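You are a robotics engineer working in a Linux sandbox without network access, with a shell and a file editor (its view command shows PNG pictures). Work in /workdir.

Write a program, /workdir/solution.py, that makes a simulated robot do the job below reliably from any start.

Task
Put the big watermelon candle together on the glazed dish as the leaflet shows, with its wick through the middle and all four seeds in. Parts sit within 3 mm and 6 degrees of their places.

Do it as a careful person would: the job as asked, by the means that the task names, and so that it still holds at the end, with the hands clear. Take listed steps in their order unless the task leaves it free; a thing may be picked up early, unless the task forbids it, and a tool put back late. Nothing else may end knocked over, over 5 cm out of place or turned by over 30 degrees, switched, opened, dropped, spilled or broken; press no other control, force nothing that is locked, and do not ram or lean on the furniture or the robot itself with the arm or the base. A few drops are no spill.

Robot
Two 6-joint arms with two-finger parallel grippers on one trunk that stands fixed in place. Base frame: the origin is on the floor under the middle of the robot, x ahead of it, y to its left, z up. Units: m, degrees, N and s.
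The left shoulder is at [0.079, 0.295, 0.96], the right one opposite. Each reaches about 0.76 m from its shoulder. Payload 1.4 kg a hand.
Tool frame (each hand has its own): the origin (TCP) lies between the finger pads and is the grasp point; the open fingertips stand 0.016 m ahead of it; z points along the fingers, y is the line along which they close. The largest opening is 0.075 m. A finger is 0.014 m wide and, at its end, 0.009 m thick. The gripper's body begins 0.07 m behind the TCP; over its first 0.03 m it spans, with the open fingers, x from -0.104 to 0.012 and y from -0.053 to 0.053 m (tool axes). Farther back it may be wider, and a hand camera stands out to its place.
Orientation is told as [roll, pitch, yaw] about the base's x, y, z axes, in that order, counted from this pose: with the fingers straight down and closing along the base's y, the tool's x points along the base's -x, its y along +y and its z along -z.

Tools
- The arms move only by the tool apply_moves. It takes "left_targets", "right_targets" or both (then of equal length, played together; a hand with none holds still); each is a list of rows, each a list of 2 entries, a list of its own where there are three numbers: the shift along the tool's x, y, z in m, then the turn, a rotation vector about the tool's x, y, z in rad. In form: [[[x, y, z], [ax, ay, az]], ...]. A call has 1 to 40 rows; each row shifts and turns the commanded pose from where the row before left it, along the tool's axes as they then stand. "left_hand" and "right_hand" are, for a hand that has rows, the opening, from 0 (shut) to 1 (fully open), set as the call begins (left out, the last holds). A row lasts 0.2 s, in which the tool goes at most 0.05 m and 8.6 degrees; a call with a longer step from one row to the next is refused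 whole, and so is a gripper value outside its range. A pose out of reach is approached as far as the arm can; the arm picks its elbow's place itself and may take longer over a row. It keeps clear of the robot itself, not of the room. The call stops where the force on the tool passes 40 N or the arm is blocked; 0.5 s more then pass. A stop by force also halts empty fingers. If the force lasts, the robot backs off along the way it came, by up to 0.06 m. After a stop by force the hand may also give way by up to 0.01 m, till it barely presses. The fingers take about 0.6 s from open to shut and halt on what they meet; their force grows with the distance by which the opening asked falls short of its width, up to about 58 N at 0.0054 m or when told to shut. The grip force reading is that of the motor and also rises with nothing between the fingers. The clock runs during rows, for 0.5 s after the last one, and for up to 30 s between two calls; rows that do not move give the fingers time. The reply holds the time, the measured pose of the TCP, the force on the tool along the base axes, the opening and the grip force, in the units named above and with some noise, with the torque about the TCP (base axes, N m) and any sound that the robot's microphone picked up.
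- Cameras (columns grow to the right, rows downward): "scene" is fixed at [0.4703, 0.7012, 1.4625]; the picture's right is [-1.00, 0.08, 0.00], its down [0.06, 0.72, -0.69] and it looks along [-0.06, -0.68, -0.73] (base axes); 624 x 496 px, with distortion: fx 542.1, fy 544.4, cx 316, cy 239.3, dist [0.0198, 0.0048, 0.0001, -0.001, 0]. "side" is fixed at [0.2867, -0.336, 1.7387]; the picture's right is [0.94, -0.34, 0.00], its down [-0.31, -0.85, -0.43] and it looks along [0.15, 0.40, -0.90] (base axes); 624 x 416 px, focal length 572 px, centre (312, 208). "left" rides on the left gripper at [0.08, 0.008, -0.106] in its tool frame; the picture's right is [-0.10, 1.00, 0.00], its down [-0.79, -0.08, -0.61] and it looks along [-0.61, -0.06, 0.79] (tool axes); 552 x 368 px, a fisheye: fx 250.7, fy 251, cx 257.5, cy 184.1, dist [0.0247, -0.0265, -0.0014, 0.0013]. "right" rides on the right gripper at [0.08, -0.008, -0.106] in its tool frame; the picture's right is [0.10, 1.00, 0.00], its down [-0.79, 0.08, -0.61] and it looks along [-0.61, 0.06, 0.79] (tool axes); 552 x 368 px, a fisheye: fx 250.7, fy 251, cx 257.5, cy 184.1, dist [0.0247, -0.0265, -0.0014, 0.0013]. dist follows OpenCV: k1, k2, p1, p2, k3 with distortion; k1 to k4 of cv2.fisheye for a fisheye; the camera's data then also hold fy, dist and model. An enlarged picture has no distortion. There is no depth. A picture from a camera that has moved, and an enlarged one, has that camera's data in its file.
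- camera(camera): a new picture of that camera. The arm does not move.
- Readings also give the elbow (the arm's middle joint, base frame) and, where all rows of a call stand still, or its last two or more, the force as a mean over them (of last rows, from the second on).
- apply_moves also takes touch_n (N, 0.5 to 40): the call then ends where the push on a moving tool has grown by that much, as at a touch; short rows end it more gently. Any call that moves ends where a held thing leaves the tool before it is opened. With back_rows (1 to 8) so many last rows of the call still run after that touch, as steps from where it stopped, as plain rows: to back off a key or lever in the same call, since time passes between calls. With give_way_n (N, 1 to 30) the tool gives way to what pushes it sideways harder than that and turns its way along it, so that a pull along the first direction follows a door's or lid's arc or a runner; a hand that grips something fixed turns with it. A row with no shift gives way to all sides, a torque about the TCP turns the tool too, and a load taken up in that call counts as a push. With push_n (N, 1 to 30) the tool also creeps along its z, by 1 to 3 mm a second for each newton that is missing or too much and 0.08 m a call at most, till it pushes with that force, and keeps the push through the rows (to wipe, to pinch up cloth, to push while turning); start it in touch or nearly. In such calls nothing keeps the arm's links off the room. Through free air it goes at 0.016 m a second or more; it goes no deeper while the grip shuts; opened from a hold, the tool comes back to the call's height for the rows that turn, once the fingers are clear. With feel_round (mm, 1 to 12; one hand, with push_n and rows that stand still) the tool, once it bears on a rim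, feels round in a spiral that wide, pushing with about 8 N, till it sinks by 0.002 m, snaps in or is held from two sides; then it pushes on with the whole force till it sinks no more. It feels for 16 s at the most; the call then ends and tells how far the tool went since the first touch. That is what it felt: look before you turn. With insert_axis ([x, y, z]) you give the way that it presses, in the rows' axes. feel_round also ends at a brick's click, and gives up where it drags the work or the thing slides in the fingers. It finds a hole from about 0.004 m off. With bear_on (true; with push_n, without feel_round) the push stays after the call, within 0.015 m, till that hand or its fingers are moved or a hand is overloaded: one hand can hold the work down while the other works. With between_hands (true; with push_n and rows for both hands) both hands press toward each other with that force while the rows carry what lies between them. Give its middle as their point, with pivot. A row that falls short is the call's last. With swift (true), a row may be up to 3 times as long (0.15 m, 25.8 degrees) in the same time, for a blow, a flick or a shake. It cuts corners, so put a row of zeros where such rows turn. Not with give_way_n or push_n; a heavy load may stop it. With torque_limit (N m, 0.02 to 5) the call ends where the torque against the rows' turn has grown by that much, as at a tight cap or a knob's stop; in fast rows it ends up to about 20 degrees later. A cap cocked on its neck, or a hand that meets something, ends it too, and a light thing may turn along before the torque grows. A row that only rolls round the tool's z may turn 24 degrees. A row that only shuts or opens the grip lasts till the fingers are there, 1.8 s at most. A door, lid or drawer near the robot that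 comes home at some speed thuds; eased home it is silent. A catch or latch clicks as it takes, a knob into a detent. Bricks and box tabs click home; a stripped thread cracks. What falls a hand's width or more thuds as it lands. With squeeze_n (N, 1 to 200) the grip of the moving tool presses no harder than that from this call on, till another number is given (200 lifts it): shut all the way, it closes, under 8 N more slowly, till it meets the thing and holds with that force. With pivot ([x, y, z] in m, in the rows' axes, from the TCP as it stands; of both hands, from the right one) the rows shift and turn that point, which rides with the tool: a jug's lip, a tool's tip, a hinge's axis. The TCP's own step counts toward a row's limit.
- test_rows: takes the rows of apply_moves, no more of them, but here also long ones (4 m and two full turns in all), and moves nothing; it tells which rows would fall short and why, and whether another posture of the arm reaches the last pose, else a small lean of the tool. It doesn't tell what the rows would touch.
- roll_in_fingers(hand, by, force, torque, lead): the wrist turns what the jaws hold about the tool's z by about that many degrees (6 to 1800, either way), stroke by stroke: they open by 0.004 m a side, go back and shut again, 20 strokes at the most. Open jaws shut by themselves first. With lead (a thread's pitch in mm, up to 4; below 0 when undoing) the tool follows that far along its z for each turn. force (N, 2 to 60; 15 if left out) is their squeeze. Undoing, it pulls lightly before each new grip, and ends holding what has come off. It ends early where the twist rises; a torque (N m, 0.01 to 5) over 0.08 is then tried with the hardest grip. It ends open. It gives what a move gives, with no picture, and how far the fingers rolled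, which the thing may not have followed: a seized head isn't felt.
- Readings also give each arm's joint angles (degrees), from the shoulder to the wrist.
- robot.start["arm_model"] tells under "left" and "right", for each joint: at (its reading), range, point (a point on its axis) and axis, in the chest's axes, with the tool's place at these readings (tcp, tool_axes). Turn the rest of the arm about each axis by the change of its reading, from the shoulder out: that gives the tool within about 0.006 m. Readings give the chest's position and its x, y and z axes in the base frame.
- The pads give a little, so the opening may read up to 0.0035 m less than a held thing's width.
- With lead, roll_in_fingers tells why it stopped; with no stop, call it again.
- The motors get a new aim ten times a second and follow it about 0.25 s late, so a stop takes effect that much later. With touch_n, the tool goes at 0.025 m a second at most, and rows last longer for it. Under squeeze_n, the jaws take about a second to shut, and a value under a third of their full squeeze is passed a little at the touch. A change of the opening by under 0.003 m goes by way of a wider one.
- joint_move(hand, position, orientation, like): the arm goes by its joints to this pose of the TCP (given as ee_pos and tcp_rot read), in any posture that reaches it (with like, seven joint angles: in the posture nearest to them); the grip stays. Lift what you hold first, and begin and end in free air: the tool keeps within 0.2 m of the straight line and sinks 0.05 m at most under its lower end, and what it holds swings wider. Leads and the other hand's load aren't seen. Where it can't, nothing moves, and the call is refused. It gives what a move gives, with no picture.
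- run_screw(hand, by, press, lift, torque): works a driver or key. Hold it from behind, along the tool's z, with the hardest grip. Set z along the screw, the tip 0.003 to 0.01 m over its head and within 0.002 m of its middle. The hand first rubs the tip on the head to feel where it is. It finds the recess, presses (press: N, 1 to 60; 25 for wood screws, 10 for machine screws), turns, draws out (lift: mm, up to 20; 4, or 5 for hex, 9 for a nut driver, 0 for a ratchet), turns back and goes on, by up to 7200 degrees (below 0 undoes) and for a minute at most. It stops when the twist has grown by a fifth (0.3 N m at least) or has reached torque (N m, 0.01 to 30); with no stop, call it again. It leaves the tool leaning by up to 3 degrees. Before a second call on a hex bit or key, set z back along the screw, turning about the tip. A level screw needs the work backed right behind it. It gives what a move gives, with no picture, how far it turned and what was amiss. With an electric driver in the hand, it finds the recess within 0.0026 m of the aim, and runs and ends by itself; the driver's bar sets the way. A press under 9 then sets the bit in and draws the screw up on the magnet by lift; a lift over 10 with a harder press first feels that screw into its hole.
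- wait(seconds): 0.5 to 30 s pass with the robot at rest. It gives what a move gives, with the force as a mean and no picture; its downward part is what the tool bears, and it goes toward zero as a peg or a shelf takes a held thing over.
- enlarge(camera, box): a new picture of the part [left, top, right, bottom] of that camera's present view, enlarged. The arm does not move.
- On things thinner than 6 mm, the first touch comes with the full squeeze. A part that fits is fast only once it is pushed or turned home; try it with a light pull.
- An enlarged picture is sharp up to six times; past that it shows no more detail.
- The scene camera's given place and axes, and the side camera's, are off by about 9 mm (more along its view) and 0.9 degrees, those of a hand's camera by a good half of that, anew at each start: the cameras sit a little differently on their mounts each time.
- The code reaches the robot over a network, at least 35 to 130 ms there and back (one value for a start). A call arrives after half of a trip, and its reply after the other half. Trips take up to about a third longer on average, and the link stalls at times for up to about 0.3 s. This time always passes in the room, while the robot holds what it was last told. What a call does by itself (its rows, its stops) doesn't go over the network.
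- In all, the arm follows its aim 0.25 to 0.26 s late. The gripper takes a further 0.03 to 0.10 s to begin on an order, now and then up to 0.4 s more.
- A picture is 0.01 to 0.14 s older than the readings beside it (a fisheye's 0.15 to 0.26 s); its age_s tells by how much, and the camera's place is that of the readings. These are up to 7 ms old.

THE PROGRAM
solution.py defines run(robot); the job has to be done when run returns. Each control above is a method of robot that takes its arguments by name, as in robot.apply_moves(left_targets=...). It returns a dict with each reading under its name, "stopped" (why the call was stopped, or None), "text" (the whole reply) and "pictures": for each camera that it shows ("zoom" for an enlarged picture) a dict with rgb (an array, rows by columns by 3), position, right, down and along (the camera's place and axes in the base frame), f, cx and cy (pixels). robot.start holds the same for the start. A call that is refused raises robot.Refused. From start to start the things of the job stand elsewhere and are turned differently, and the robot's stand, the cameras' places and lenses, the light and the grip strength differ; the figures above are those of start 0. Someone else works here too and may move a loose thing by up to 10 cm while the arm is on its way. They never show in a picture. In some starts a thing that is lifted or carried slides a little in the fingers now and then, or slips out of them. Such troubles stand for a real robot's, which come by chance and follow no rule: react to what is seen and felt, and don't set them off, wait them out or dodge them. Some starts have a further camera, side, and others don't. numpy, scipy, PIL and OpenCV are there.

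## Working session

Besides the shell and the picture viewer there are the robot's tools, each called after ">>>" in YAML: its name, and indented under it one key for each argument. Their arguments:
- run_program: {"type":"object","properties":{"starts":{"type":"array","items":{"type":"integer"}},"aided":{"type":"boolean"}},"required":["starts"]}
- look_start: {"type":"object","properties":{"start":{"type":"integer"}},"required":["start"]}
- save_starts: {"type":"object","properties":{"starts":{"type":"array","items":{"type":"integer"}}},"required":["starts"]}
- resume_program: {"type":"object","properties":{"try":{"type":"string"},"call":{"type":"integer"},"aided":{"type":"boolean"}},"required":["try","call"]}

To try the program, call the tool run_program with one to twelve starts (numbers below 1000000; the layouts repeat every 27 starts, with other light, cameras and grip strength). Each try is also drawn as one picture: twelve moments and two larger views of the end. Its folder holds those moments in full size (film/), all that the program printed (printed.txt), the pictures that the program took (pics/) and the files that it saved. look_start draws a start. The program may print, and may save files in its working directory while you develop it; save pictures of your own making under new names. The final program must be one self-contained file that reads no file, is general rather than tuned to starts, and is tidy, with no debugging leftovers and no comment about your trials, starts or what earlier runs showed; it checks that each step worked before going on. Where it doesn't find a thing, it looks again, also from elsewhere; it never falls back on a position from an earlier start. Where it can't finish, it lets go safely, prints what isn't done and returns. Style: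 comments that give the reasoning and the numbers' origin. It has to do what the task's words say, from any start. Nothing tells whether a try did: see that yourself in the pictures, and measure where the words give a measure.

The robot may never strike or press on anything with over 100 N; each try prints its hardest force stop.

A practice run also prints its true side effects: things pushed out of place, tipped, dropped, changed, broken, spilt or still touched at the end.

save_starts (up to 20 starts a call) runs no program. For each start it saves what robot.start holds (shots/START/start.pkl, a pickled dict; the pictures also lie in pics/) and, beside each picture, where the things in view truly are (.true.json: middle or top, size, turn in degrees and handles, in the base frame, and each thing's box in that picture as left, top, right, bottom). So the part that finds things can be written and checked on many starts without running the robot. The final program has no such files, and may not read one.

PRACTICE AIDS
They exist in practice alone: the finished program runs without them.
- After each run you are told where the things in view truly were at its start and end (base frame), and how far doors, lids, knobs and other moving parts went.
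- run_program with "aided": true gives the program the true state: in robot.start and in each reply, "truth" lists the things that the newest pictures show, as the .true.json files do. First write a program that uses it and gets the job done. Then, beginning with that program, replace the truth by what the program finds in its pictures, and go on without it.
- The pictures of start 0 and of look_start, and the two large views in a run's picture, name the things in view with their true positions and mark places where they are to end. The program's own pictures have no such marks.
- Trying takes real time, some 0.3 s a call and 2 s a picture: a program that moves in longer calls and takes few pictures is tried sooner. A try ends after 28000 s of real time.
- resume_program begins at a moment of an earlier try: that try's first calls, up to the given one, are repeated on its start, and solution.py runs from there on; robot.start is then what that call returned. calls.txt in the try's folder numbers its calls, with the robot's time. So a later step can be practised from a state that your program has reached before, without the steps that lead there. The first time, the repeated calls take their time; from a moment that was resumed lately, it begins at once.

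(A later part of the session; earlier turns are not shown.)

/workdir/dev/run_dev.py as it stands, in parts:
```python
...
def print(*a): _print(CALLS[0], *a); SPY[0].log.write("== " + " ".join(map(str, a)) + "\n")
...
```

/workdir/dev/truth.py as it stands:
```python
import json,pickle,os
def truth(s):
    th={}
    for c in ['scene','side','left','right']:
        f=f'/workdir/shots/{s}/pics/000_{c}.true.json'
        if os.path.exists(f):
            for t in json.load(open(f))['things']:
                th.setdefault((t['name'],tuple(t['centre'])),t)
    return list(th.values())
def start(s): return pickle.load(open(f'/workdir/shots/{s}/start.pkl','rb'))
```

```bash
cd /workdir && cat src/i_hands.py
```

```text
# ---------------------------------------------------------------------------------------------
# Taking and putting
# ---------------------------------------------------------------------------------------------

PADS = shift(z=12.5 * MM)  # where the pads bear on a part
SQUEEZE = {RIND: 25, PITH: 25, WICK: 10, HEART: 25, SEED: 30}
# How far off its aim a part may land, in mm. The heart's funnel will centre the wick.
LANDING = {RIND: 0.9, PITH: 0.9, WICK: 2.0, HEART: 0.9}


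class Hands:
    def __init__(self, room, arms, eyes):
        self.room, self.arms, self.eyes = room, arms, eyes

    def go(self, arm, goal):
        """Takes an arm to a pose in free air; the other arm first gets out of its way."""
        for other in self.arms:
            if other is not arm:
                self.park(other)
        self._travel(arm, goal)

    def park(self, arm):
        if not is_parked(arm):
            self._travel(arm, PARKING[arm.hand])

    def _travel(self, arm, goal):
        for q in Planner(self.room, self.arms, arm.held).route(arm, goal, arm.opening):
            arm.glide(q)

    def look(self, arm):
        """A wide picture. It renews the calibration here, and shows if anything has been moved."""
        picture = arm.look()
        self.eyes.take_bearings(arm, picture, arm.links)
        for part in self.room.parts[1:]:
            if part.base is None and not part.lost and self.eyes.is_gone(part, picture):
                part.lost = True
        return picture

    def views(self, point, distance, count, *tried):
        """Brings a hand's camera to look at the point from one side after another."""
        for arm, tool in Planner(self.room, self.arms).viewpoints(point, distance, count, tried):
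            if arm.opening < MAX_OPENING - 5 * MM:
                arm.open_to(MAX_OPENING)
            self.go(arm, tool)
            yield arm

    # Taking

    def _refit(self, part, picture, spread, reach):
        """Measures again a part that is at rest."""
        fit = self.eyes.fit(part, picture, spread, reach)
        for x, y in ((1, 0), (0, 1), (-1, 0), (0, -1)):
            if fit.support < 0.7:  # it may have caught on a shadow's edge
                guess = shift(x * reach / 3, y * reach / 3) @ part.pose
                fit = max(fit, self.eyes.fit(part, picture, spread, reach, guess), key=support_of)
        if fit.support < 0.55:
            part.checked = False
            raise Trouble(f"the {part.shape.name} is not where it was seen")
        return fit

    def take(self, part, hold):
        arm = hold.arm
        arm.take_aim()
        arm.open_to(hold.opening)
        rise = part.top + HOVER - lowest_tip(part.pose @ hold.grip)
        self.go(arm, raised(part.pose @ hold.grip, rise))
        self.look(arm)
        for other in self.room.parts:
            if other.lost:
                raise Trouble(f"the {other.shape.name} is no longer where it was")
        fit = self._refit(part, arm.zoom(part.solid, 8 * MM), self.eyes.at_rest(part, 4), 5 * MM)
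        part.pose = fit.pose
        arm.settle(raised(part.pose @ hold.grip, rise), TIPS, within(3, 8, 3))
        arm.settle(part.pose @ hold.grip, TIPS, within(2.2, 1.5, 2.5))
        doubt = fit.covariance + np.diag(spread_of(0.6, 0.3, 0.2) ** 2)  # as the hand has moved
        part.pose = self._refit(part, arm.zoom(part.solid, 6 * MM), doubt, 2.5 * MM).pose
        arm.settle(part.pose @ hold.grip, TIPS, within(2.7, 1.8, 3))
        arm.open_to(0, SQUEEZE[part.shape])
        # The pads give by up to 3.5 mm.
        if not max(0.4 * MM, hold.width - 4.5 * MM) < arm.opening < hold.width + 3 * MM:
            part.checked = False
            raise Trouble(f"the fingers shut to {arm.opening / MM:.1f} mm on the {part.shape.name}")
        # The pads centre and square the part; along them it stays as it was seen.
        off = gap(PADS, inverse(arm.tool) @ part.pose @ hold.grip @ PADS) * [1, 0, 1, 0, 1, 0]
        arm.held, arm.in_hand = part, nudged(PADS, off) @ inverse(hold.grip @ PADS)
        arm.empty_below = max(0.3 * MM, 0.4 * arm.opening)
        part.base = None
        arm.rise(0.02)
        if hold.exact:
            self._check_held(arm, arm.zoom(carry(arm.tool @ arm.in_hand, part.shape.solid), 8 * MM), True)

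    def _check_held(self, arm, picture, just_taken=False):
        """Measures how the part lies in the fingers, in which it may slide and swing."""
        part = arm.held
        part.pose = arm.tool @ arm.in_hand
        if part.shape is SEED:
            part.pose = shift(*self._seed_slide(part, picture, just_taken)) @ part.pose
        else:
            part.pose = self._fit_held(arm, picture)
        arm.in_hand = inverse(arm.tool) @ part.pose

    def _seed_slide(self, seed, picture, just_taken):
        """A seed is taken up to a millimetre off the aim, and from then on can only slide down."""
        seen = self.eyes.seed_shift(seed, picture)
        if seen is None:
            return np.zeros(3)
        if length(seen) > (1.5 if just_taken else 0.8) * MM and seen[2] < 0:
            return -UP * length(seen) / max(0.4, -unit(seen)[2])
        if length(seen) > 2.5 * MM:
            raise Trouble("the seed sits askew in the fingers")
        return seen * just_taken

    def _fit_held(self, arm, picture):
        part = arm.held
        # It slides along the pads and swings about them, a rim also across them. The wick's
        # little disc tells its distance too poorly to show a slide.
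        pads = arm.tool @ PADS
        slide = 0.1 * MM if part.shape is WICK else 1.5 * MM
        spread = covariance_along(pads, [slide, 0.5 * MM, slide, 2.5 * DEG, 3 * DEG, 1.5 * DEG])
        lever = np.eye(6)
        lever[:3, 3:] = np.cross(np.eye(3), part.pose[:3, 3] - pads[:3, 3]).T
        spread = lever @ spread @ lever.T
        fit = self.eyes.fit(part, picture, spread, 4 * MM)
        if fit.support < 0.7:  # it may have slid much farther than it usually does
            fit = max(fit, self.eyes.fit(part, picture, 16 * spread, 10 * MM), key=support_of)
        if fit.support < 0.4:
            raise Trouble(f"the {part.shape.name} is not in the fingers as it was")
        return fit.pose

    # Putting

    def _line_up(self, arm, end, height, base, seat):
        """Holds the part over its seat on the base, and gives where one picture shows that to be."""
        part, foot = arm.held, arm.in_hand[:3, 3]
        arm.settle(raised(end, height) @ inverse(arm.in_hand), foot, within(2.5, 3, 2.5))
        part.pose = arm.tool @ arm.in_hand
        picture = arm.zoom(np.vstack([part.solid, base.solid]), 3 * MM)
        self._check_held(arm, picture)
        end = self._refit(base, picture, self.eyes.at_rest(base, 3), 4 * MM).pose @ seat
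        if part.shape is not SEED:
            arm.settle(raised(end, height) @ inverse(arm.in_hand), foot, within(1.2, 3, 2))
        return end

    @staticmethod
    def _swing_in(arm, end):
        """Sets a seed well into its pocket, to drop the rest; gives how far over the end it is.

        The pocket has less play than the joints scatter. So the seed is first brought, by as
        many steps as it takes, onto the arc along which the shoulder alone will swing it in.
        """
        def height():
            return gap(end, arm.tool @ arm.in_hand)[2]

        # The arc is slanted. It crosses the pocket's axis where the chamfers end, 1.7 mm down,
        # and is begun 4 mm over the heart.
        q = arm.joints(raised(end, 4.8 * MM) @ inverse(arm.in_hand))
        way = jacobian(lambda q: arm.calibration.tool(q) @ arm.in_hand, q)[:3, 1]
        arm.settle(arm.calibration.tool(q + 5.7 * MM / way[2] * SHOULDER), arm.in_hand[:3, 3],
                   within(0.55, 2.2, 2.5, way), tries=16)
        for _ in range(2):
            if height() > 3.3 * MM:
                arm.sink(max(arm.RUN_UP, (2.0 * MM - height()) / way[2]))
        return height()

    @staticmethod
    def _lower(arm, end, allowed):
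        """Lowers the part till it bears; gives how far over the end it then is.

        The forces read are too rough to feel so light a touch. But the joints are soft: when the
        part bears, the hand stays behind its command. The last two millimetres are left to the
        shoulder alone, as other joints would go on after the touch and drag the part.
        """
        def miss(turn=0.0):
            return gap(end, arm.calibration.tool(arm.links + turn * SHOULDER) @ arm.in_hand)[:3]

        def reaches(goal):
            arm.step(goal, arm.in_hand[:3, 3], within(0.5, 1.5, 1.5), free=False)
            return gap(goal, arm.tool)[2] < 6 * MM

        goal = end @ inverse(arm.in_hand)
        for height in np.array([40, 12]) * MM:
            if miss()[2] > height + 8 * MM and not reaches(raised(goal, height)):
                return miss()[2]
        for tries_left in (3, 2, 1, 0):
            if not reaches(arm.calibration.tool(arm.joints(goal) - 0.3 * DEG * SHOULDER)):
                return miss()[2]
            way = miss(DEG) - miss()
            landing = miss() - way * miss()[2] / way[2]
            if not tries_left or length(landing) < allowed * (1.6 - 0.2 * tries_left):
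                break
            reaches(raised(goal, 10 * MM))  # the joints scatter, so another go may land better
        for _ in range(4):
            if arm.sink():
                break
        return miss()[2]

    def put(self, arm, end, rise, base):
        """Puts the part into the candle, coming down by the rise."""
        part, seat = arm.held, inverse(base.pose) @ end
        self.go(arm, raised(end, rise) @ inverse(arm.in_hand))
        for _ in range(3):
            # The wick's foot is seen against the floor that it is to stand on only when near it.
            for height in (rise, 10 * MM) if part.shape is WICK else (rise,):
                end = self._line_up(arm, end, height, base, seat)
            # Whatever a part can catch on is 5 mm or more over its seat; the wick may have slid.
            short = (self._swing_in(arm, end) if part.shape is SEED
                     else self._lower(arm, end, LANDING[part.shape] * MM))
            print("  short", round(short / MM, 1), gap(end, arm.tool @ arm.in_hand) / spread_of(1, 1, 1))
            if short < (12 if part.shape is WICK else 3.7) * MM:
                part.base = base
                self.let_go(arm, base.pose @ seat)
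                return
            arm.rise(rise - short)
        raise Trouble(f"the {part.shape.name} stops {short / MM:.0f} mm short of its place")

    def put_down(self, arm, end):
        part = arm.held
        self.go(arm, raised(end, HOVER) @ inverse(arm.in_hand))
        arm.settle(raised(end, HOVER) @ inverse(arm.in_hand), arm.in_hand[:3, 3], within(4, 4, 2.5))
        self._lower(arm, end, 5 * MM)
        part.checked = False
        self.let_go(arm, end)

    def let_go(self, arm, pose):
        part, arm.held = arm.held, None
        part.pose = pose
        self.withdraw(arm, part.top)

    def withdraw(self, arm, top):
        """Opens the fingers a little, and rises till they are over the height."""
        arm.open_to(arm.opening + 2 * LET_GO + 1 * MM)
        for _ in range(3):
            if lowest_tip(arm.tool) < top + HOVER / 2:
                arm.rise(top + HOVER - lowest_tip(arm.tool))
```

```bash
cd /workdir && cat src/j_job.py; cat dev/hooks.py dev/run_dev.py dev/lib.py dev/build.sh
```

```text
# ---------------------------------------------------------------------------------------------
# The job
# ---------------------------------------------------------------------------------------------

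# Poses from which the left hand looks; the right hand's are their mirror images.
OVERLOOK = [(0.33, 0.17, 0.95, -25), (0.30, 0.10, 0.97, 0), (0.36, 0.14, 0.97, -60)]
# From the dish: x, y, the height, the heading and the pitch. They turn every joint well, as the
# calibration needs, and see each place from several sides.
SURVEY = [(-0.09, 0.14, 0.95, -25, 5), (-0.03, 0.10, 0.90, 0, 0), (-0.01, 0.03, 0.87, -95, 12),
          (0.09, 0.06, 0.88, -20, 25), (0.0, 0.06, 0.87, 40, 18), (0.06, 0.26, 0.88, 0, 20),
          (0.03, 0.27, 0.87, 75, 5), (-0.05, 0.30, 0.89, -65, 10), (-0.05, 0.27, 0.90, 0, -5)]
# The leaflet's steps after the dish, which is there already, and what each part goes on.
ORDER = [RIND, PITH, WICK, HEART] + [SEED] * 4
BASES = {RIND: DISH, PITH: RIND, WICK: PITH, HEART: PITH, SEED: HEART}


class Job:
    def __init__(self, robot):
        self.robot = robot
        self.arms = [Arm(robot, hand) for hand in SIDE]
        for arm in self.arms:
            arm.take_aim()
            arm.open_to(MAX_OPENING)
            arm.glide(arm.joints(PARKING[arm.hand]))
        self.room = Room(self.find_board())
        self.eyes = Eyes(self.room)
        self.hands = Hands(self.room, self.arms, self.eyes)
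        self.leads = {}     # for each shape, further places where it may have been spotted
        self.upset = False  # whether the last step failed halfway

    def find_board(self):
        """The board's middle, by the dish on it, seen from high over anything on the table."""
        for (x, y, z, heading), arm in itertools.product(OVERLOOK, self.arms):
            side = SIDE[arm.hand]
            arm.glide(arm.joints(shift(x, side * y, z) @ tool_turn(side * heading * DEG, 5 * DEG)))
            picture = arm.look()
            dish = spot_dish(picture)
            if dish is not None:
                room = Room(np.array([dish[0], dish[1], BOARD_TOP]) - DISH_ON_BOARD)
                Eyes(room).find_grey(arm, picture)
                if Eyes(room).take_bearings(arm, picture, arm.links):
                    # The shoulder's seeming shift is the board's; the calibration starts anew.
                    board = room.board - np.append(arm.calibration.errors[6:8], 0)
                    arm.calibration = Calibration(arm.hand, arm.calibration.mount)
                    return board
            arm.glide(arm.joints(PARKING[arm.hand]))
        raise Trouble("the dish and its board are not to be seen")

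    def survey_poses(self, arm):
        side, planner = SIDE[arm.hand], Planner(self.room, self.arms)
        for x, y, z, heading, pitch in SURVEY:
            place = self.room.board + DISH_ON_BOARD + [x, side * y, z - BOARD_TOP]
            inward = unit((arm_root(arm.hand) - place) * [1, 1, 0])
            for pull, more in sorted(itertools.product(np.arange(0, 0.2, 0.01), (0, 8, 16)),
                                     key=lambda pair: pair[0] + 0.004 * pair[1]):
                tool = shift(*place + pull * inward) @ tool_turn(side * heading * DEG, (pitch + more) * DEG)
                if planner.joint_strain(arm, tool) < 2 and planner.clearance(arm, tool, MAX_OPENING) > 0.04:
                    yield tool
                    break

    def survey(self):
        """Calibrates both arms; gives wide pictures of everything on the table."""
        pictures = []
        for arm in self.arms:
            waiting, mounted = [], bool(arm.calibration.sights)
            arm.open_to(MAX_OPENING)
            for tool in self.survey_poses(arm):
                self.hands.go(arm, tool)
                if not mounted:
                    self.eyes.find_grey(arm, arm.look())
                    mounted = self.eyes.find_mount(arm)
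                    if not mounted:
                        continue
                waiting.append((arm.look(), arm.links))
                if self.eyes.take_bearings(arm, *waiting[-1]):
                    pictures.append(waiting.pop()[0])
            pictures += [picture for picture, links in waiting
                         if self.eyes.take_bearings(arm, picture, links)]
            if len(arm.calibration.sights) < 5:
                raise Trouble(f"the {arm.hand} camera does not make out the board")
        return pictures

    # Finding the parts

    def parts_of(self, shape):
        return [part for part in self.room.parts if part.shape is shape]

    def take_stock(self):
        """Spots the parts, the big ones first, as they hide the small ones."""
        pictures = self.survey()
        for shape in (RIND, HEART, PITH):
            self.leads[shape] = candidates(self.room, pictures, shape)
            for pose in self.leads[shape]:
                part = Part(shape, pose)
                whole = [each for each in pictures if each.sees(each.pixels(part.solid)).mean() > 0.9]
                whole.sort(key=lambda picture: length(picture.eye - part.middle))
                if any(self.eyes.recognise(part, picture) for picture in whole[:3]):
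                    self.room.parts.append(part)
                    break
        self.eyes.find_leaflet(pictures)
        for shape in (SEED, WICK):
            self.leads[shape] = candidates(self.room, pictures, shape)
            for _ in range(min(len(self.leads[shape]), ORDER.count(shape))):
                self.room.parts.append(Part(shape, self.leads[shape].pop(0)))

    def examine(self, part):
        """Looks closely at a part that is only spotted, if need be from a second side."""
        for arm in self.hands.views(part.middle, 0.055 + part.shape.radius + part.shape.height / 4, 2):
            self.hands.look(arm)
            if self.eyes.recognise(part, arm.zoom(part.solid, 8 * MM + 0.3 * part.shape.radius)):
                part.lost = False
                return True
        return False

    def _leads(self, shape, lost):
        """Where to look for a part: round where it was lost, then ever more widely."""
        if lost is not None:
            place = lost.middle * [1, 1, 0] + BOARD_TOP * UP
            pictures = [self.hands.look(arm) for arm in self.hands.views(place, 0.15, 4)]
            near = [pose for pose in candidates(self.room, pictures, shape)
                    if length(pose[:3, 3] - place) < 0.25]
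            yield from near[:3]
        leads, self.leads[shape] = self.leads[shape], []
        yield from leads[:3]
        yield from candidates(self.room, self.survey(), shape)[:4]

    def search(self, shape, lost=None):
        """Finds a part of this shape that is not on the map."""
        for pose in self._leads(shape, lost):
            part = Part(shape, pose)
            self.room.parts.append(part)
            try:
                found = self.examine(part)
            finally:
                self.room.parts.remove(part)
            if found:
                self.room.parts = [each for each in self.room.parts if each is not lost] + [part]
                return
        raise Trouble(f"the {shape.name} is not found")

    def bring_map_up_to_date(self, shape):
        """Sees to it that no part is missing, and that those of this shape are measured."""
        for _ in range(12):
            lost = [part for part in self.room.parts if part.lost]
            missing = [each for each in ORDER if len(self.parts_of(each)) < ORDER.count(each)]
            unchecked = [part for part in self.parts_of(shape) if not part.checked]
            if lost:
                self.search(lost[0].shape, lost[0])
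            elif missing:
                self.search(missing[0])
            elif unchecked:
                part = min(unchecked, key=lambda part: length(part.middle - self.busy_arm().tool[:3, 3]))
                part.lost = not self.examine(part)
            else:
                return
        raise Trouble("the parts are not where they are seen")

    # Building

    def busy_arm(self):
        return min(self.arms, key=is_parked)

    def goals(self, shape, base):
        """A function that lists the (pose, cost) places on the base for a part at some pose."""
        # It goes on the dish's axis as far as half of its 2 mm of play allows, so that the
        # small misses don't add up.
        inward = gap(base.pose, self.room.dish.pose)[:3] * [1, 1, 0]
        seat = shift(*carry(base.pose, [0, 0, shape.seat]) + unit(inward) * min(length(inward), 1 * MM))

        def cost(yaw):
            # A hand turns by 90 degrees either way, so pockets in line with an arm are best filled.
            return (shape is HEART) * sum(
                math.sin(2 * (yaw - bearing(seat[:3, 3] - arm_root(hand)))) ** 2 for hand in SIDE)

        return lambda pose: [(seat @ spin("z", yaw), cost(yaw)) for yaw in bearing(pose[:, 0]) + HEADINGS]

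    def next_seed(self, heart, rise):
        """The seed and pocket to begin with, so that all pairs together are easiest."""
        seeds = self.parts_of(SEED)
        pockets = [heart.pose @ spin("z", k * math.pi / 2) @ shift(HEART.POCKET_RADIUS, 0, SEED.seat)
                   @ spin("z", math.pi) for k in range(4)]
        pockets = [pocket for pocket in pockets if all(
            length(gap(pocket, seed.pose)[:3]) > 0.01 for seed in seeds if seed.base)]
        costs = {}
        for seed in (seed for seed in seeds if seed.base is None):
            planner = Planner(self.room, self.arms, seed)
            costs[seed] = [planner.finish(seed.pose, lambda _, pocket=pocket: [(pocket, 0)], rise)[0]
                           for pocket in pockets]
        pairings = [list(zip(costs, order)) for order in itertools.permutations(range(len(pockets)))]
        pairs = min(pairings, key=lambda pairs: sum(min(costs[seed][k], 15) for seed, k in pairs))
        seed, k = min(pairs, key=lambda pair: min(costs[pair[0]][pair[1]], 15)
                      + 20 * length(pair[0].middle - self.busy_arm().tool[:3, 3]))
        return seed, lambda _: [(pockets[k], 0)]

    def move_one(self, shape, base):
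        """Moves a loose part of the shape onto the base, or to a place on the way there."""
        in_the_way = [base] + (self.parts_of(WICK) if shape is HEART else [])
        rise = max(part.top for part in in_the_way) - base.pose[2, 3] - shape.seat + 10 * MM
        if shape is SEED:
            part, goals = self.next_seed(base, rise)
        else:
            part, goals = self.parts_of(shape)[0], self.goals(shape, base)
        hold, end, final = Planner(self.room, self.arms, part).transfer(goals, rise)
        self.hands.take(part, hold)
        if final:
            self.hands.put(hold.arm, end, rise, base)
            self.check_seat(part, hold.arm)
        else:
            self.hands.put_down(hold.arm, end)

    def check_seat(self, part, arm):
        """Measures a part that has just been let go, if need be from other sides too."""
        base, seat, dish = part.base, inverse(part.base.pose) @ part.pose, self.room.dish
        for arm in itertools.chain([arm], self.hands.views(part.middle, 0.1, 2, arm.camera)):
            frame = base.solid if part.shape is SEED else dish.solid
            pose = self.eyes.seated_pose(part, arm.zoom(np.vstack([part.solid, frame]), 3 * MM))
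            if pose is not None:
                break
        else:
            part.base, part.lost = None, True
            raise Trouble(f"the {part.shape.name} is not seen in its place")
        part.pose, off = pose, gap(base.pose @ seat, pose)
        # The task allows 3 mm and 6 degrees; the measure is good to a sixth of that.
        if part.shape is WICK:
            is_off = length(off[:2]) > 5 * MM  # the heart's funnel takes in nearly twice that
        elif part.shape is SEED:
            is_off = length(off[:2]) > 2.6 * MM or abs(off[5]) > 5 * DEG
        else:
            is_off = length(off[:2]) > 1.5 * MM and length(gap(dish.pose, pose)[:2]) > 2.2 * MM
        if is_off:
            part.base = None
            raise Trouble(f"the {part.shape.name} sits {length(off[:2]) / MM:.1f} mm off its place")
        if part.shape is HEART:
            wick = self.parts_of(WICK)[0]
            wick.base, wick.pose = part, shift(*gap(wick.pose, part.pose)[:2]) @ wick.pose

    def recover(self):
        """After a step has failed: nothing in the fingers, and these clear of everything."""
        for arm in self.arms:
            arm.take_aim()
            if not is_parked(arm):
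                arm.mishaps.append(arm.tool)
            if arm.held:
                self.hands.put_down(arm, Planner(self.room, self.arms, arm.held).aside(arm))
            elif not is_parked(arm):
                near = [top for x, y, radius, top in self.room.posts()
                        if length(arm.tool[:2, 3] - [x, y]) < radius + 0.05]
                self.hands.withdraw(arm, max(near, default=BOARD_TOP))

    def build(self):
        for step, shape in enumerate(ORDER):
            base = self.parts_of(BASES[shape])[0]
            for attempt in itertools.count():
                if sum(part.base is not None for part in self.room.parts) > step:
                    break
                if attempt == 10:
                    raise Trouble(f"the {shape.name} could not be put in")
                try:
                    if self.upset:
                        self.recover()
                        self.upset = False
                    self.bring_map_up_to_date(shape)
                    self.move_one(shape, base)
                except Trouble as trouble:
                    print(trouble)
                    self.upset = True

# ---- development hooks ----
import pickle, time, sys, traceback
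np.set_printoptions(precision=1, suppress=True, linewidth=200)
FITS = []; CALLS = [0]; TRUTH = {}
class Spy:
    def __init__(s, r): SPY.append(s); s.r = r; s.start = r.start; s.Refused = r.Refused; s.log = open("calls.log", "w")
    def __getattr__(s, name):
        def f(**kw):
            CALLS[0] += 1; out = getattr(s.r, name)(**kw)
            if out.get("truth") and out.get("pictures"): TRUTH["now"] = out["truth"]; TRUTH.setdefault("all", []).extend(out["truth"])
            h = "left" if "left_targets" in kw else "right"
            s.log.write(f"{CALLS[0]} {name} {sys._getframe(1).f_code.co_name}<{'<'.join(x.name for x in traceback.extract_stack()[-3:-8:-1])} " + (f"{h} n={len(kw[h + '_targets'])} t={out['time']} p={out[h + '_ee_pos']} F={out[h + '_force']} w={out[h + '_gripper_width']} g={out[h + '_grip_force']} {out['stopped'] or ''} {out.get('sound') or out.get('sounds') or ''}" if name == "apply_moves" else "") + "\n"); s.log.flush()
            return out
        return f
def overlay(pic, items, text):
    im = np.clip(pic.colours[..., ::-1] * 125, 0, 255).astype(np.uint8).copy()
    im[(cv2.dilate(pic.hidden, np.ones((3, 3))) > 0) & (pic.hidden == 0)] = (0, 200, 200)
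    for edges, pose, col in items:
        for e in edges(carry(inverse(pose), pic.eye)):
            if len(e.points):
                uv = pic.pixels(carry(pose, e.points))
                for u in uv[pic.sees(uv)]: im[max(0, int(u[1] - .5)):int(u[1] + 1.5), max(0, int(u[0] - .5)):int(u[0] + 1.5)] = col
    cv2.putText(im, text, (4, 16), 0, .5, (0, 0, 0), 3); cv2.putText(im, text, (4, 16), 0, .5, (255, 255, 255), 1); return im
_fit_init = Fit.__init__
FL = open("fits.log", "w")
def _spy_fit(self, pictures, edges, guess, spread, reach):
    _fit_init(self, pictures, edges, guess, spread, reach)
    st = [x.name for x in traceback.extract_stack()[-2:-6:-1]]; fr = sys._getframe(1).f_locals; name = fr["shape"].name if "shape" in fr else ""
    FITS.append(1); tag = f"{CALLS[0]:04d}_{len(FITS):04d}_{name}_{st[1]}"
    FL.write(f"{tag} {st[2]} sup {self.support:.2f} n {self.seen} moved {gap(guess, self.pose) / spread_of(1, 1, 1)} at {self.pose[:3, 3] / MM}\n"); FL.flush()
    if name and not QUIET[0] and st[1] != "recognise":
        cv2.imwrite(f"fit_{tag}.jpg", overlay(pictures[-1], [(edges, guess, (255, 200, 0)), (edges, self.pose, (255, 0, 255))], f"{tag} {self.support:.2f}"))
        pickle.dump(dict(pics=[pack(p) for p in pictures], guess=guess, spread=spread, reach=reach, pose=self.pose, name=name, truth=TRUTH.get("now")), open(f"fit_{tag}.pkl", "wb"))
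QUIET = [False]
def pack(p): return dict(p.__dict__, colours=cv2.imencode(".png", np.clip(p.colours * 100 + .5, 0, 255).astype(np.uint8))[1], hidden=cv2.imencode(".png", p.hidden)[1], burnt=cv2.imencode(".png", p.burnt)[1])
Fit.__init__ = _spy_fit
_recognise = Eyes.recognise
def _spy_recognise(self, part, picture):
    guess = part.pose; ok = _recognise(self, part, picture); tag = f"{CALLS[0]:04d}_{len(FITS):04d}_{part.shape.name}_recognise"
    cv2.imwrite(f"fit_{tag}.jpg", overlay(picture, [(part.shape.edges, guess, (255, 200, 0)), (part.shape.edges, part.pose, (255, 0, 255))], f"{tag} {ok} {tilt_of(part.pose) / DEG:.0f}"))
    pickle.dump(dict(pics=[pack(picture)], guess=guess, pose=part.pose, name=part.shape.name, truth=TRUTH.get("now"), ok=ok), open(f"fit_{tag}.pkl", "wb")); return ok
Eyes.recognise = _spy_recognise
_seed_shift = Eyes.seed_shift
def _spy_shift(seed, picture):
    d = _seed_shift(seed, picture); tag = f"{CALLS[0]:04d}_{len(FITS):04d}_seed_shift"; pose = seed.pose if d is None else shift(*d) @ seed.pose
    text = "none" if d is None else f"{-np.sign(d[2]) * length(d) / MM:.1f}"; FL.write(f"{tag} {text}\n")
    cv2.imwrite(f"fit_{tag}.jpg", overlay(picture, [(SEED.edges, seed.pose, (255, 200, 0)), (SEED.edges, pose, (255, 0, 255))], f"{tag} {text}"))
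    pickle.dump(dict(pics=[pack(picture)], guess=seed.pose, pose=pose, name="seed", truth=TRUTH.get("now")), open(f"fit_{tag}.pkl", "wb")); return d
Eyes.seed_shift = staticmethod(_spy_shift)
_land = Arm._land
LANDS = []
def _spy_land(self, commands, start, end, learning):
    q0, leads = self.q, self.leads.copy(); _land(self, commands, start, end, learning)
    LANDS.append(dict(call=CALLS[0], hand=self.hand, q0=q0, start=start, end=end, q=self.q, leads=leads, learning=max(learning), held=self.held and self.held.shape.name))
    SPY[0].log.write("     turn " + " ".join(f"{a / DEG:5.1f}" for a in end - start) + " miss " + " ".join(f"{a / DEG:5.2f}" for a in self.q - end) + f" mm {gap(tool_at(self.hand, end), tool_at(self.hand, self.q))[:3] / MM}\n")
Arm._land = _spy_land
SPY = []
def guarded(f):
    def run(robot):
        try: f(robot)
        except Exception as e:
            print("EXC", repr(e), "at call", CALLS[0], "<".join(f"{x.name}:{x.lineno}" for x in traceback.extract_tb(e.__traceback__)[::-1][:6]))
        pickle.dump(LANDS, open("lands.pkl", "wb"))
    return run
import io
class _P(pickle.Pickler):
    def persistent_id(s, o):
        if isinstance(o, Spy): return "robot"
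        if isinstance(o, (Shape, type)):
            for k, v in globals().items():
                if v is o and k[0] != "_" and (isinstance(o, Shape) or o.__module__ == Shape.__module__): return k
class _U(pickle.Unpickler):
    def persistent_load(s, k): return SPY[0] if k == "robot" else globals()[k]
def checkpoint(job, tag=""):
    with open(f"ck_{CALLS[0]:04d}{tag}.pkl", "wb") as f: _P(f).dump((job, CALLS[0], TRUTH.get("now")))
def restore(path):
    job, CALLS[0], TRUTH["now"] = _U(open(path, "rb")).load(); return job
RESUME = None
_move_one = Job.move_one
def _spy_move(self, shape, base):
    SPY[0].log.write(f"== move {shape.name}\n"); return _move_one(self, shape, base)
Job.move_one = _spy_move
_update = Job.bring_map_up_to_date
def _spy_update(self, shape): checkpoint(self); return _update(self, shape)
Job.bring_map_up_to_date = _spy_update
_recover = Job.recover
def _spy_recover(self): checkpoint(self); return _recover(self)
Job.recover = _spy_recover
_survey = Job.survey
def _spy_survey(self):
    pictures = _survey(self)
    if not os.path.exists("survey.pkl"): pickle.dump(dict(pics=[pack(p) for p in pictures], board=self.room.board, truth=TRUTH.get("all")), open("survey.pkl", "wb"))
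    return pictures
Job.survey = _spy_survey
_print = print
def print(*a): _print(CALLS[0], *a); SPY[0].log.write("== " + " ".join(map(str, a)) + "\n")
import os
@guarded
def run(robot):
    robot = Spy(robot)
    if RESUME: job = restore(RESUME)
    else: job = Job(robot); job.take_stock()
    job.build()
    for arm in job.arms: job.hands.park(arm)
import glob,pickle,sys
for f in sorted(glob.glob('/workdir/src/[a-y]_*.py')): exec(compile(open(f).read(),f,'exec'))
from plot import grid,panel
from truth import truth
np.set_printoptions(precision=2,suppress=True,linewidth=200)
U6=np.array([MM]*3+[DEG]*3)
def show(pic,items=(),k=1.0,text='',gain=110,mask=True):
    im=np.clip(pic.colours[...,::-1]*gain,0,255).astype(np.uint8).copy()
    if mask: im[(cv2.dilate(pic.hidden,np.ones((3,3)))>0)&(pic.hidden==0)]=(0,255,255)
    im=cv2.resize(im,None,fx=k,fy=k,interpolation=cv2.INTER_CUBIC if k>1 else cv2.INTER_AREA)
    for edges,pose in items:
        for e in edges(carry(inverse(pose),pic.eye)):
            uv=pic.pixels(carry(pose,e.points))
            if len(uv):
                for u in uv[pic.sees(uv)]*k: im[max(0,int(u[1]-.5)):int(u[1]+1.5),max(0,int(u[0]-.5)):int(u[0]+1.5)]=(255,0,255)
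    cv2.putText(im,text,(4,14),0,.45,(255,255,255),1); return im
def unpack(d):
    p=Picture.__new__(Picture); p.__dict__.update(d); p.colours=cv2.imdecode(d['colours'],-1).astype(np.float32)/100; p.hidden=cv2.imdecode(d['hidden'],-1); g=p.colours[...,1]; p.burnt=cv2.imdecode(d['burnt'],-1) if 'burnt' in d else (g>.96*g.max()).astype(np.uint8); return p
def pack(p): return dict(p.__dict__, colours=cv2.imencode(".png", np.clip(p.colours * 100 + .5, 0, 255).astype(np.uint8))[1], hidden=cv2.imencode(".png", p.hidden)[1], burnt=cv2.imencode(".png", p.burnt)[1])
SH={'rind':RIND,'pith':PITH,'heart':HEART,'wick':WICK,'seed':SEED,'dish':DISH}
def load_survey(f):
    S=pickle.load(open(f,'rb')); T=list({(t['name'],tuple(t['centre'])):t for t in S['truth']}.values())
    d=S['board']+DISH_ON_BOARD-[t['centre'] for t in T if 'dish' in t['name']][0]; d[2]=0
    return [unpack(p) for p in S['pics']],Room(S['board']),T,d
def load_fit(f):
    F=pickle.load(open(f,'rb')); F['pics']=[unpack(p) for p in F['pics']]; return F
def load_ck(f):
    class U(pickle.Unpickler):
        def persistent_load(s,k): return None if k=='robot' else globals()[k]
    return U(open(f,'rb')).load()
def agree(pic,edges,pose,k=1.5,text='',gain=130):
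    """green: agreeing, red: not, with the found place in blue"""
    im=show(pic,(),k,text,gain); scale=pic.scale_at(pose[:3,3]); px=max(2.5,.55*MM*scale)
    for e in edges(carry(inverse(pose),pic.eye)):
        if not len(e.points): continue
        pts,n,pl,fd=find_edges(pic,pose,e,px); uv=pic.pixels(carry(pose,pts))
        for u,nn,p,f in zip(uv,n,pl,fd):
            ok=f and abs((p-u)@nn)<.48*px
            cv2.circle(im,tuple((u*k).astype(int).tolist()),1,(0,255,0) if ok else (0,0,255),-1)
            if f and not ok: cv2.circle(im,tuple((p*k).astype(int).tolist()),1,(255,0,0),-1)
    return im
#!/bin/sh
# build.sh [dev run file]: solution.py from the modules, with the hooks if a run file is given
cd /workdir
if [ -n "$1" ]; then cat src/[a-y]_*.py dev/hooks.py dev/$1 > solution.py; else cat src/*.py > solution.py; fi
python3 -m py_compile solution.py && wc -l solution.py
```

```bash
cd /workdir && ls runs/ | tail -20; ls runs/024_start26/*recognise*.jpg | head -30; cat runs/024_start26/printed.txt | head -30; cat dev/m.py
```

```text
019_start4
020_start1
021_start1
022_start1
022_start24
022_start3
022_start4
022_start5
022_start6
023_start1
023_start24
023_start3
023_start5
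023_start6
024_start14
024_start15
024_start22
024_start25
024_start26
024_start9
runs/024_start26/fit_0051_0040_rind_recognise.jpg
runs/024_start26/fit_0051_0041_heart_recognise.jpg
runs/024_start26/fit_0051_0042_pith_recognise.jpg
runs/024_start26/fit_0112_0062_wick_recognise.jpg
runs/024_start26/fit_0184_0099_seed_recognise.jpg
runs/024_start26/fit_0187_0160_seed_recognise.jpg
runs/024_start26/fit_0190_0221_seed_recognise.jpg
runs/024_start26/fit_0194_0282_seed_recognise.jpg
runs/024_start26/fit_0197_0343_seed_recognise.jpg
runs/024_start26/fit_0210_0408_seed_recognise.jpg
runs/024_start26/fit_0215_0469_seed_recognise.jpg
runs/024_start26/fit_0220_0530_seed_recognise.jpg
runs/024_start26/fit_0224_0591_seed_recognise.jpg
runs/024_start26/fit_0229_0652_seed_recognise.jpg
runs/024_start26/fit_0234_0713_seed_recognise.jpg
runs/024_start26/fit_0239_0774_seed_recognise.jpg
runs/024_start26/fit_0243_0835_seed_recognise.jpg
runs/024_start26/fit_0246_0896_seed_recognise.jpg
runs/024_start26/fit_0290_0975_seed_recognise.jpg
runs/024_start26/fit_0293_1036_seed_recognise.jpg
runs/024_start26/fit_0297_1097_seed_recognise.jpg
runs/024_start26/fit_0302_1158_seed_recognise.jpg
runs/024_start26/fit_0305_1219_seed_recognise.jpg
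runs/024_start26/fit_0308_1280_seed_recognise.jpg
runs/024_start26/fit_0313_1341_seed_recognise.jpg
runs/024_start26/fit_0329_1406_seed_recognise.jpg
runs/024_start26/fit_0334_1467_seed_recognise.jpg
runs/024_start26/fit_0339_1528_seed_recognise.jpg
runs/024_start26/fit_0343_1589_seed_recognise.jpg
runs/024_start26/fit_0348_1650_seed_recognise.jpg
73   short -0.3 [-1.6 -0.5 -0.3  0.5  0.1 -0.2]
76   rind 1.00 [-1.4 -0.1  0.  -0.   0.  -0. ] [-1.4 -0.1]
103   short 0.6 [-0.8  1.   0.6  1.7  3.   1.9]
106   pith 0.83 [-0.4  0.6 -0.  -0.1  0.  -0. ] [0.8 0.1]
136   short -0.1 [ 0.5 -0.2 -0.1  0.6  0.2 -0.2]
139   wick 0.41 [-0.4 -0.2 -0.   0.  -0.  -0. ] [-0.3 -0.3]
142   wick 0.87 [ 0.4 -0.6 -0.  -0.1  0.   0. ] [ 0.5 -0.6]
175   short -0.2 [-0.3 -0.3 -0.2 -0.7  1.2 -0.7]
178   heart 0.92 [-0.1 -0.6 -0.  -0.1  0.  -1. ] [ 0.2 -0.1]
313 the seed is not found
416 the seed is not found
521 the seed is not found
623 the seed is not found
727 the seed is not found
832 the seed is not found
932 the seed is not found
1034 the seed is not found
1139 the seed is not found
1244 the seed is not found
1244 EXC Trouble('the seed could not be put in') at call 1244 build:2247<run:2360<run:2317
import sys,glob,cv2
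from plot import grid
cols=int(sys.argv[1]); k=float(sys.argv[2]); fs=[f for a in sys.argv[3:] for f in sorted(glob.glob(a))]
grid([cv2.resize(cv2.imread(f),None,fx=k,fy=k,interpolation=cv2.INTER_AREA) for f in fs],cols,'/tmp/m.png')
```

```bash
cd /workdir/dev && python3 m.py 4 0.8 '../runs/024_start26/fit_01[89]*recognise.jpg' '../runs/024_start26/fit_02[1-9]*recognise.jpg' && python3 -c "
import cv2; print(cv2.imread('/tmp/m.png').shape)"
```

```text
(2210, 1768, 3)
```

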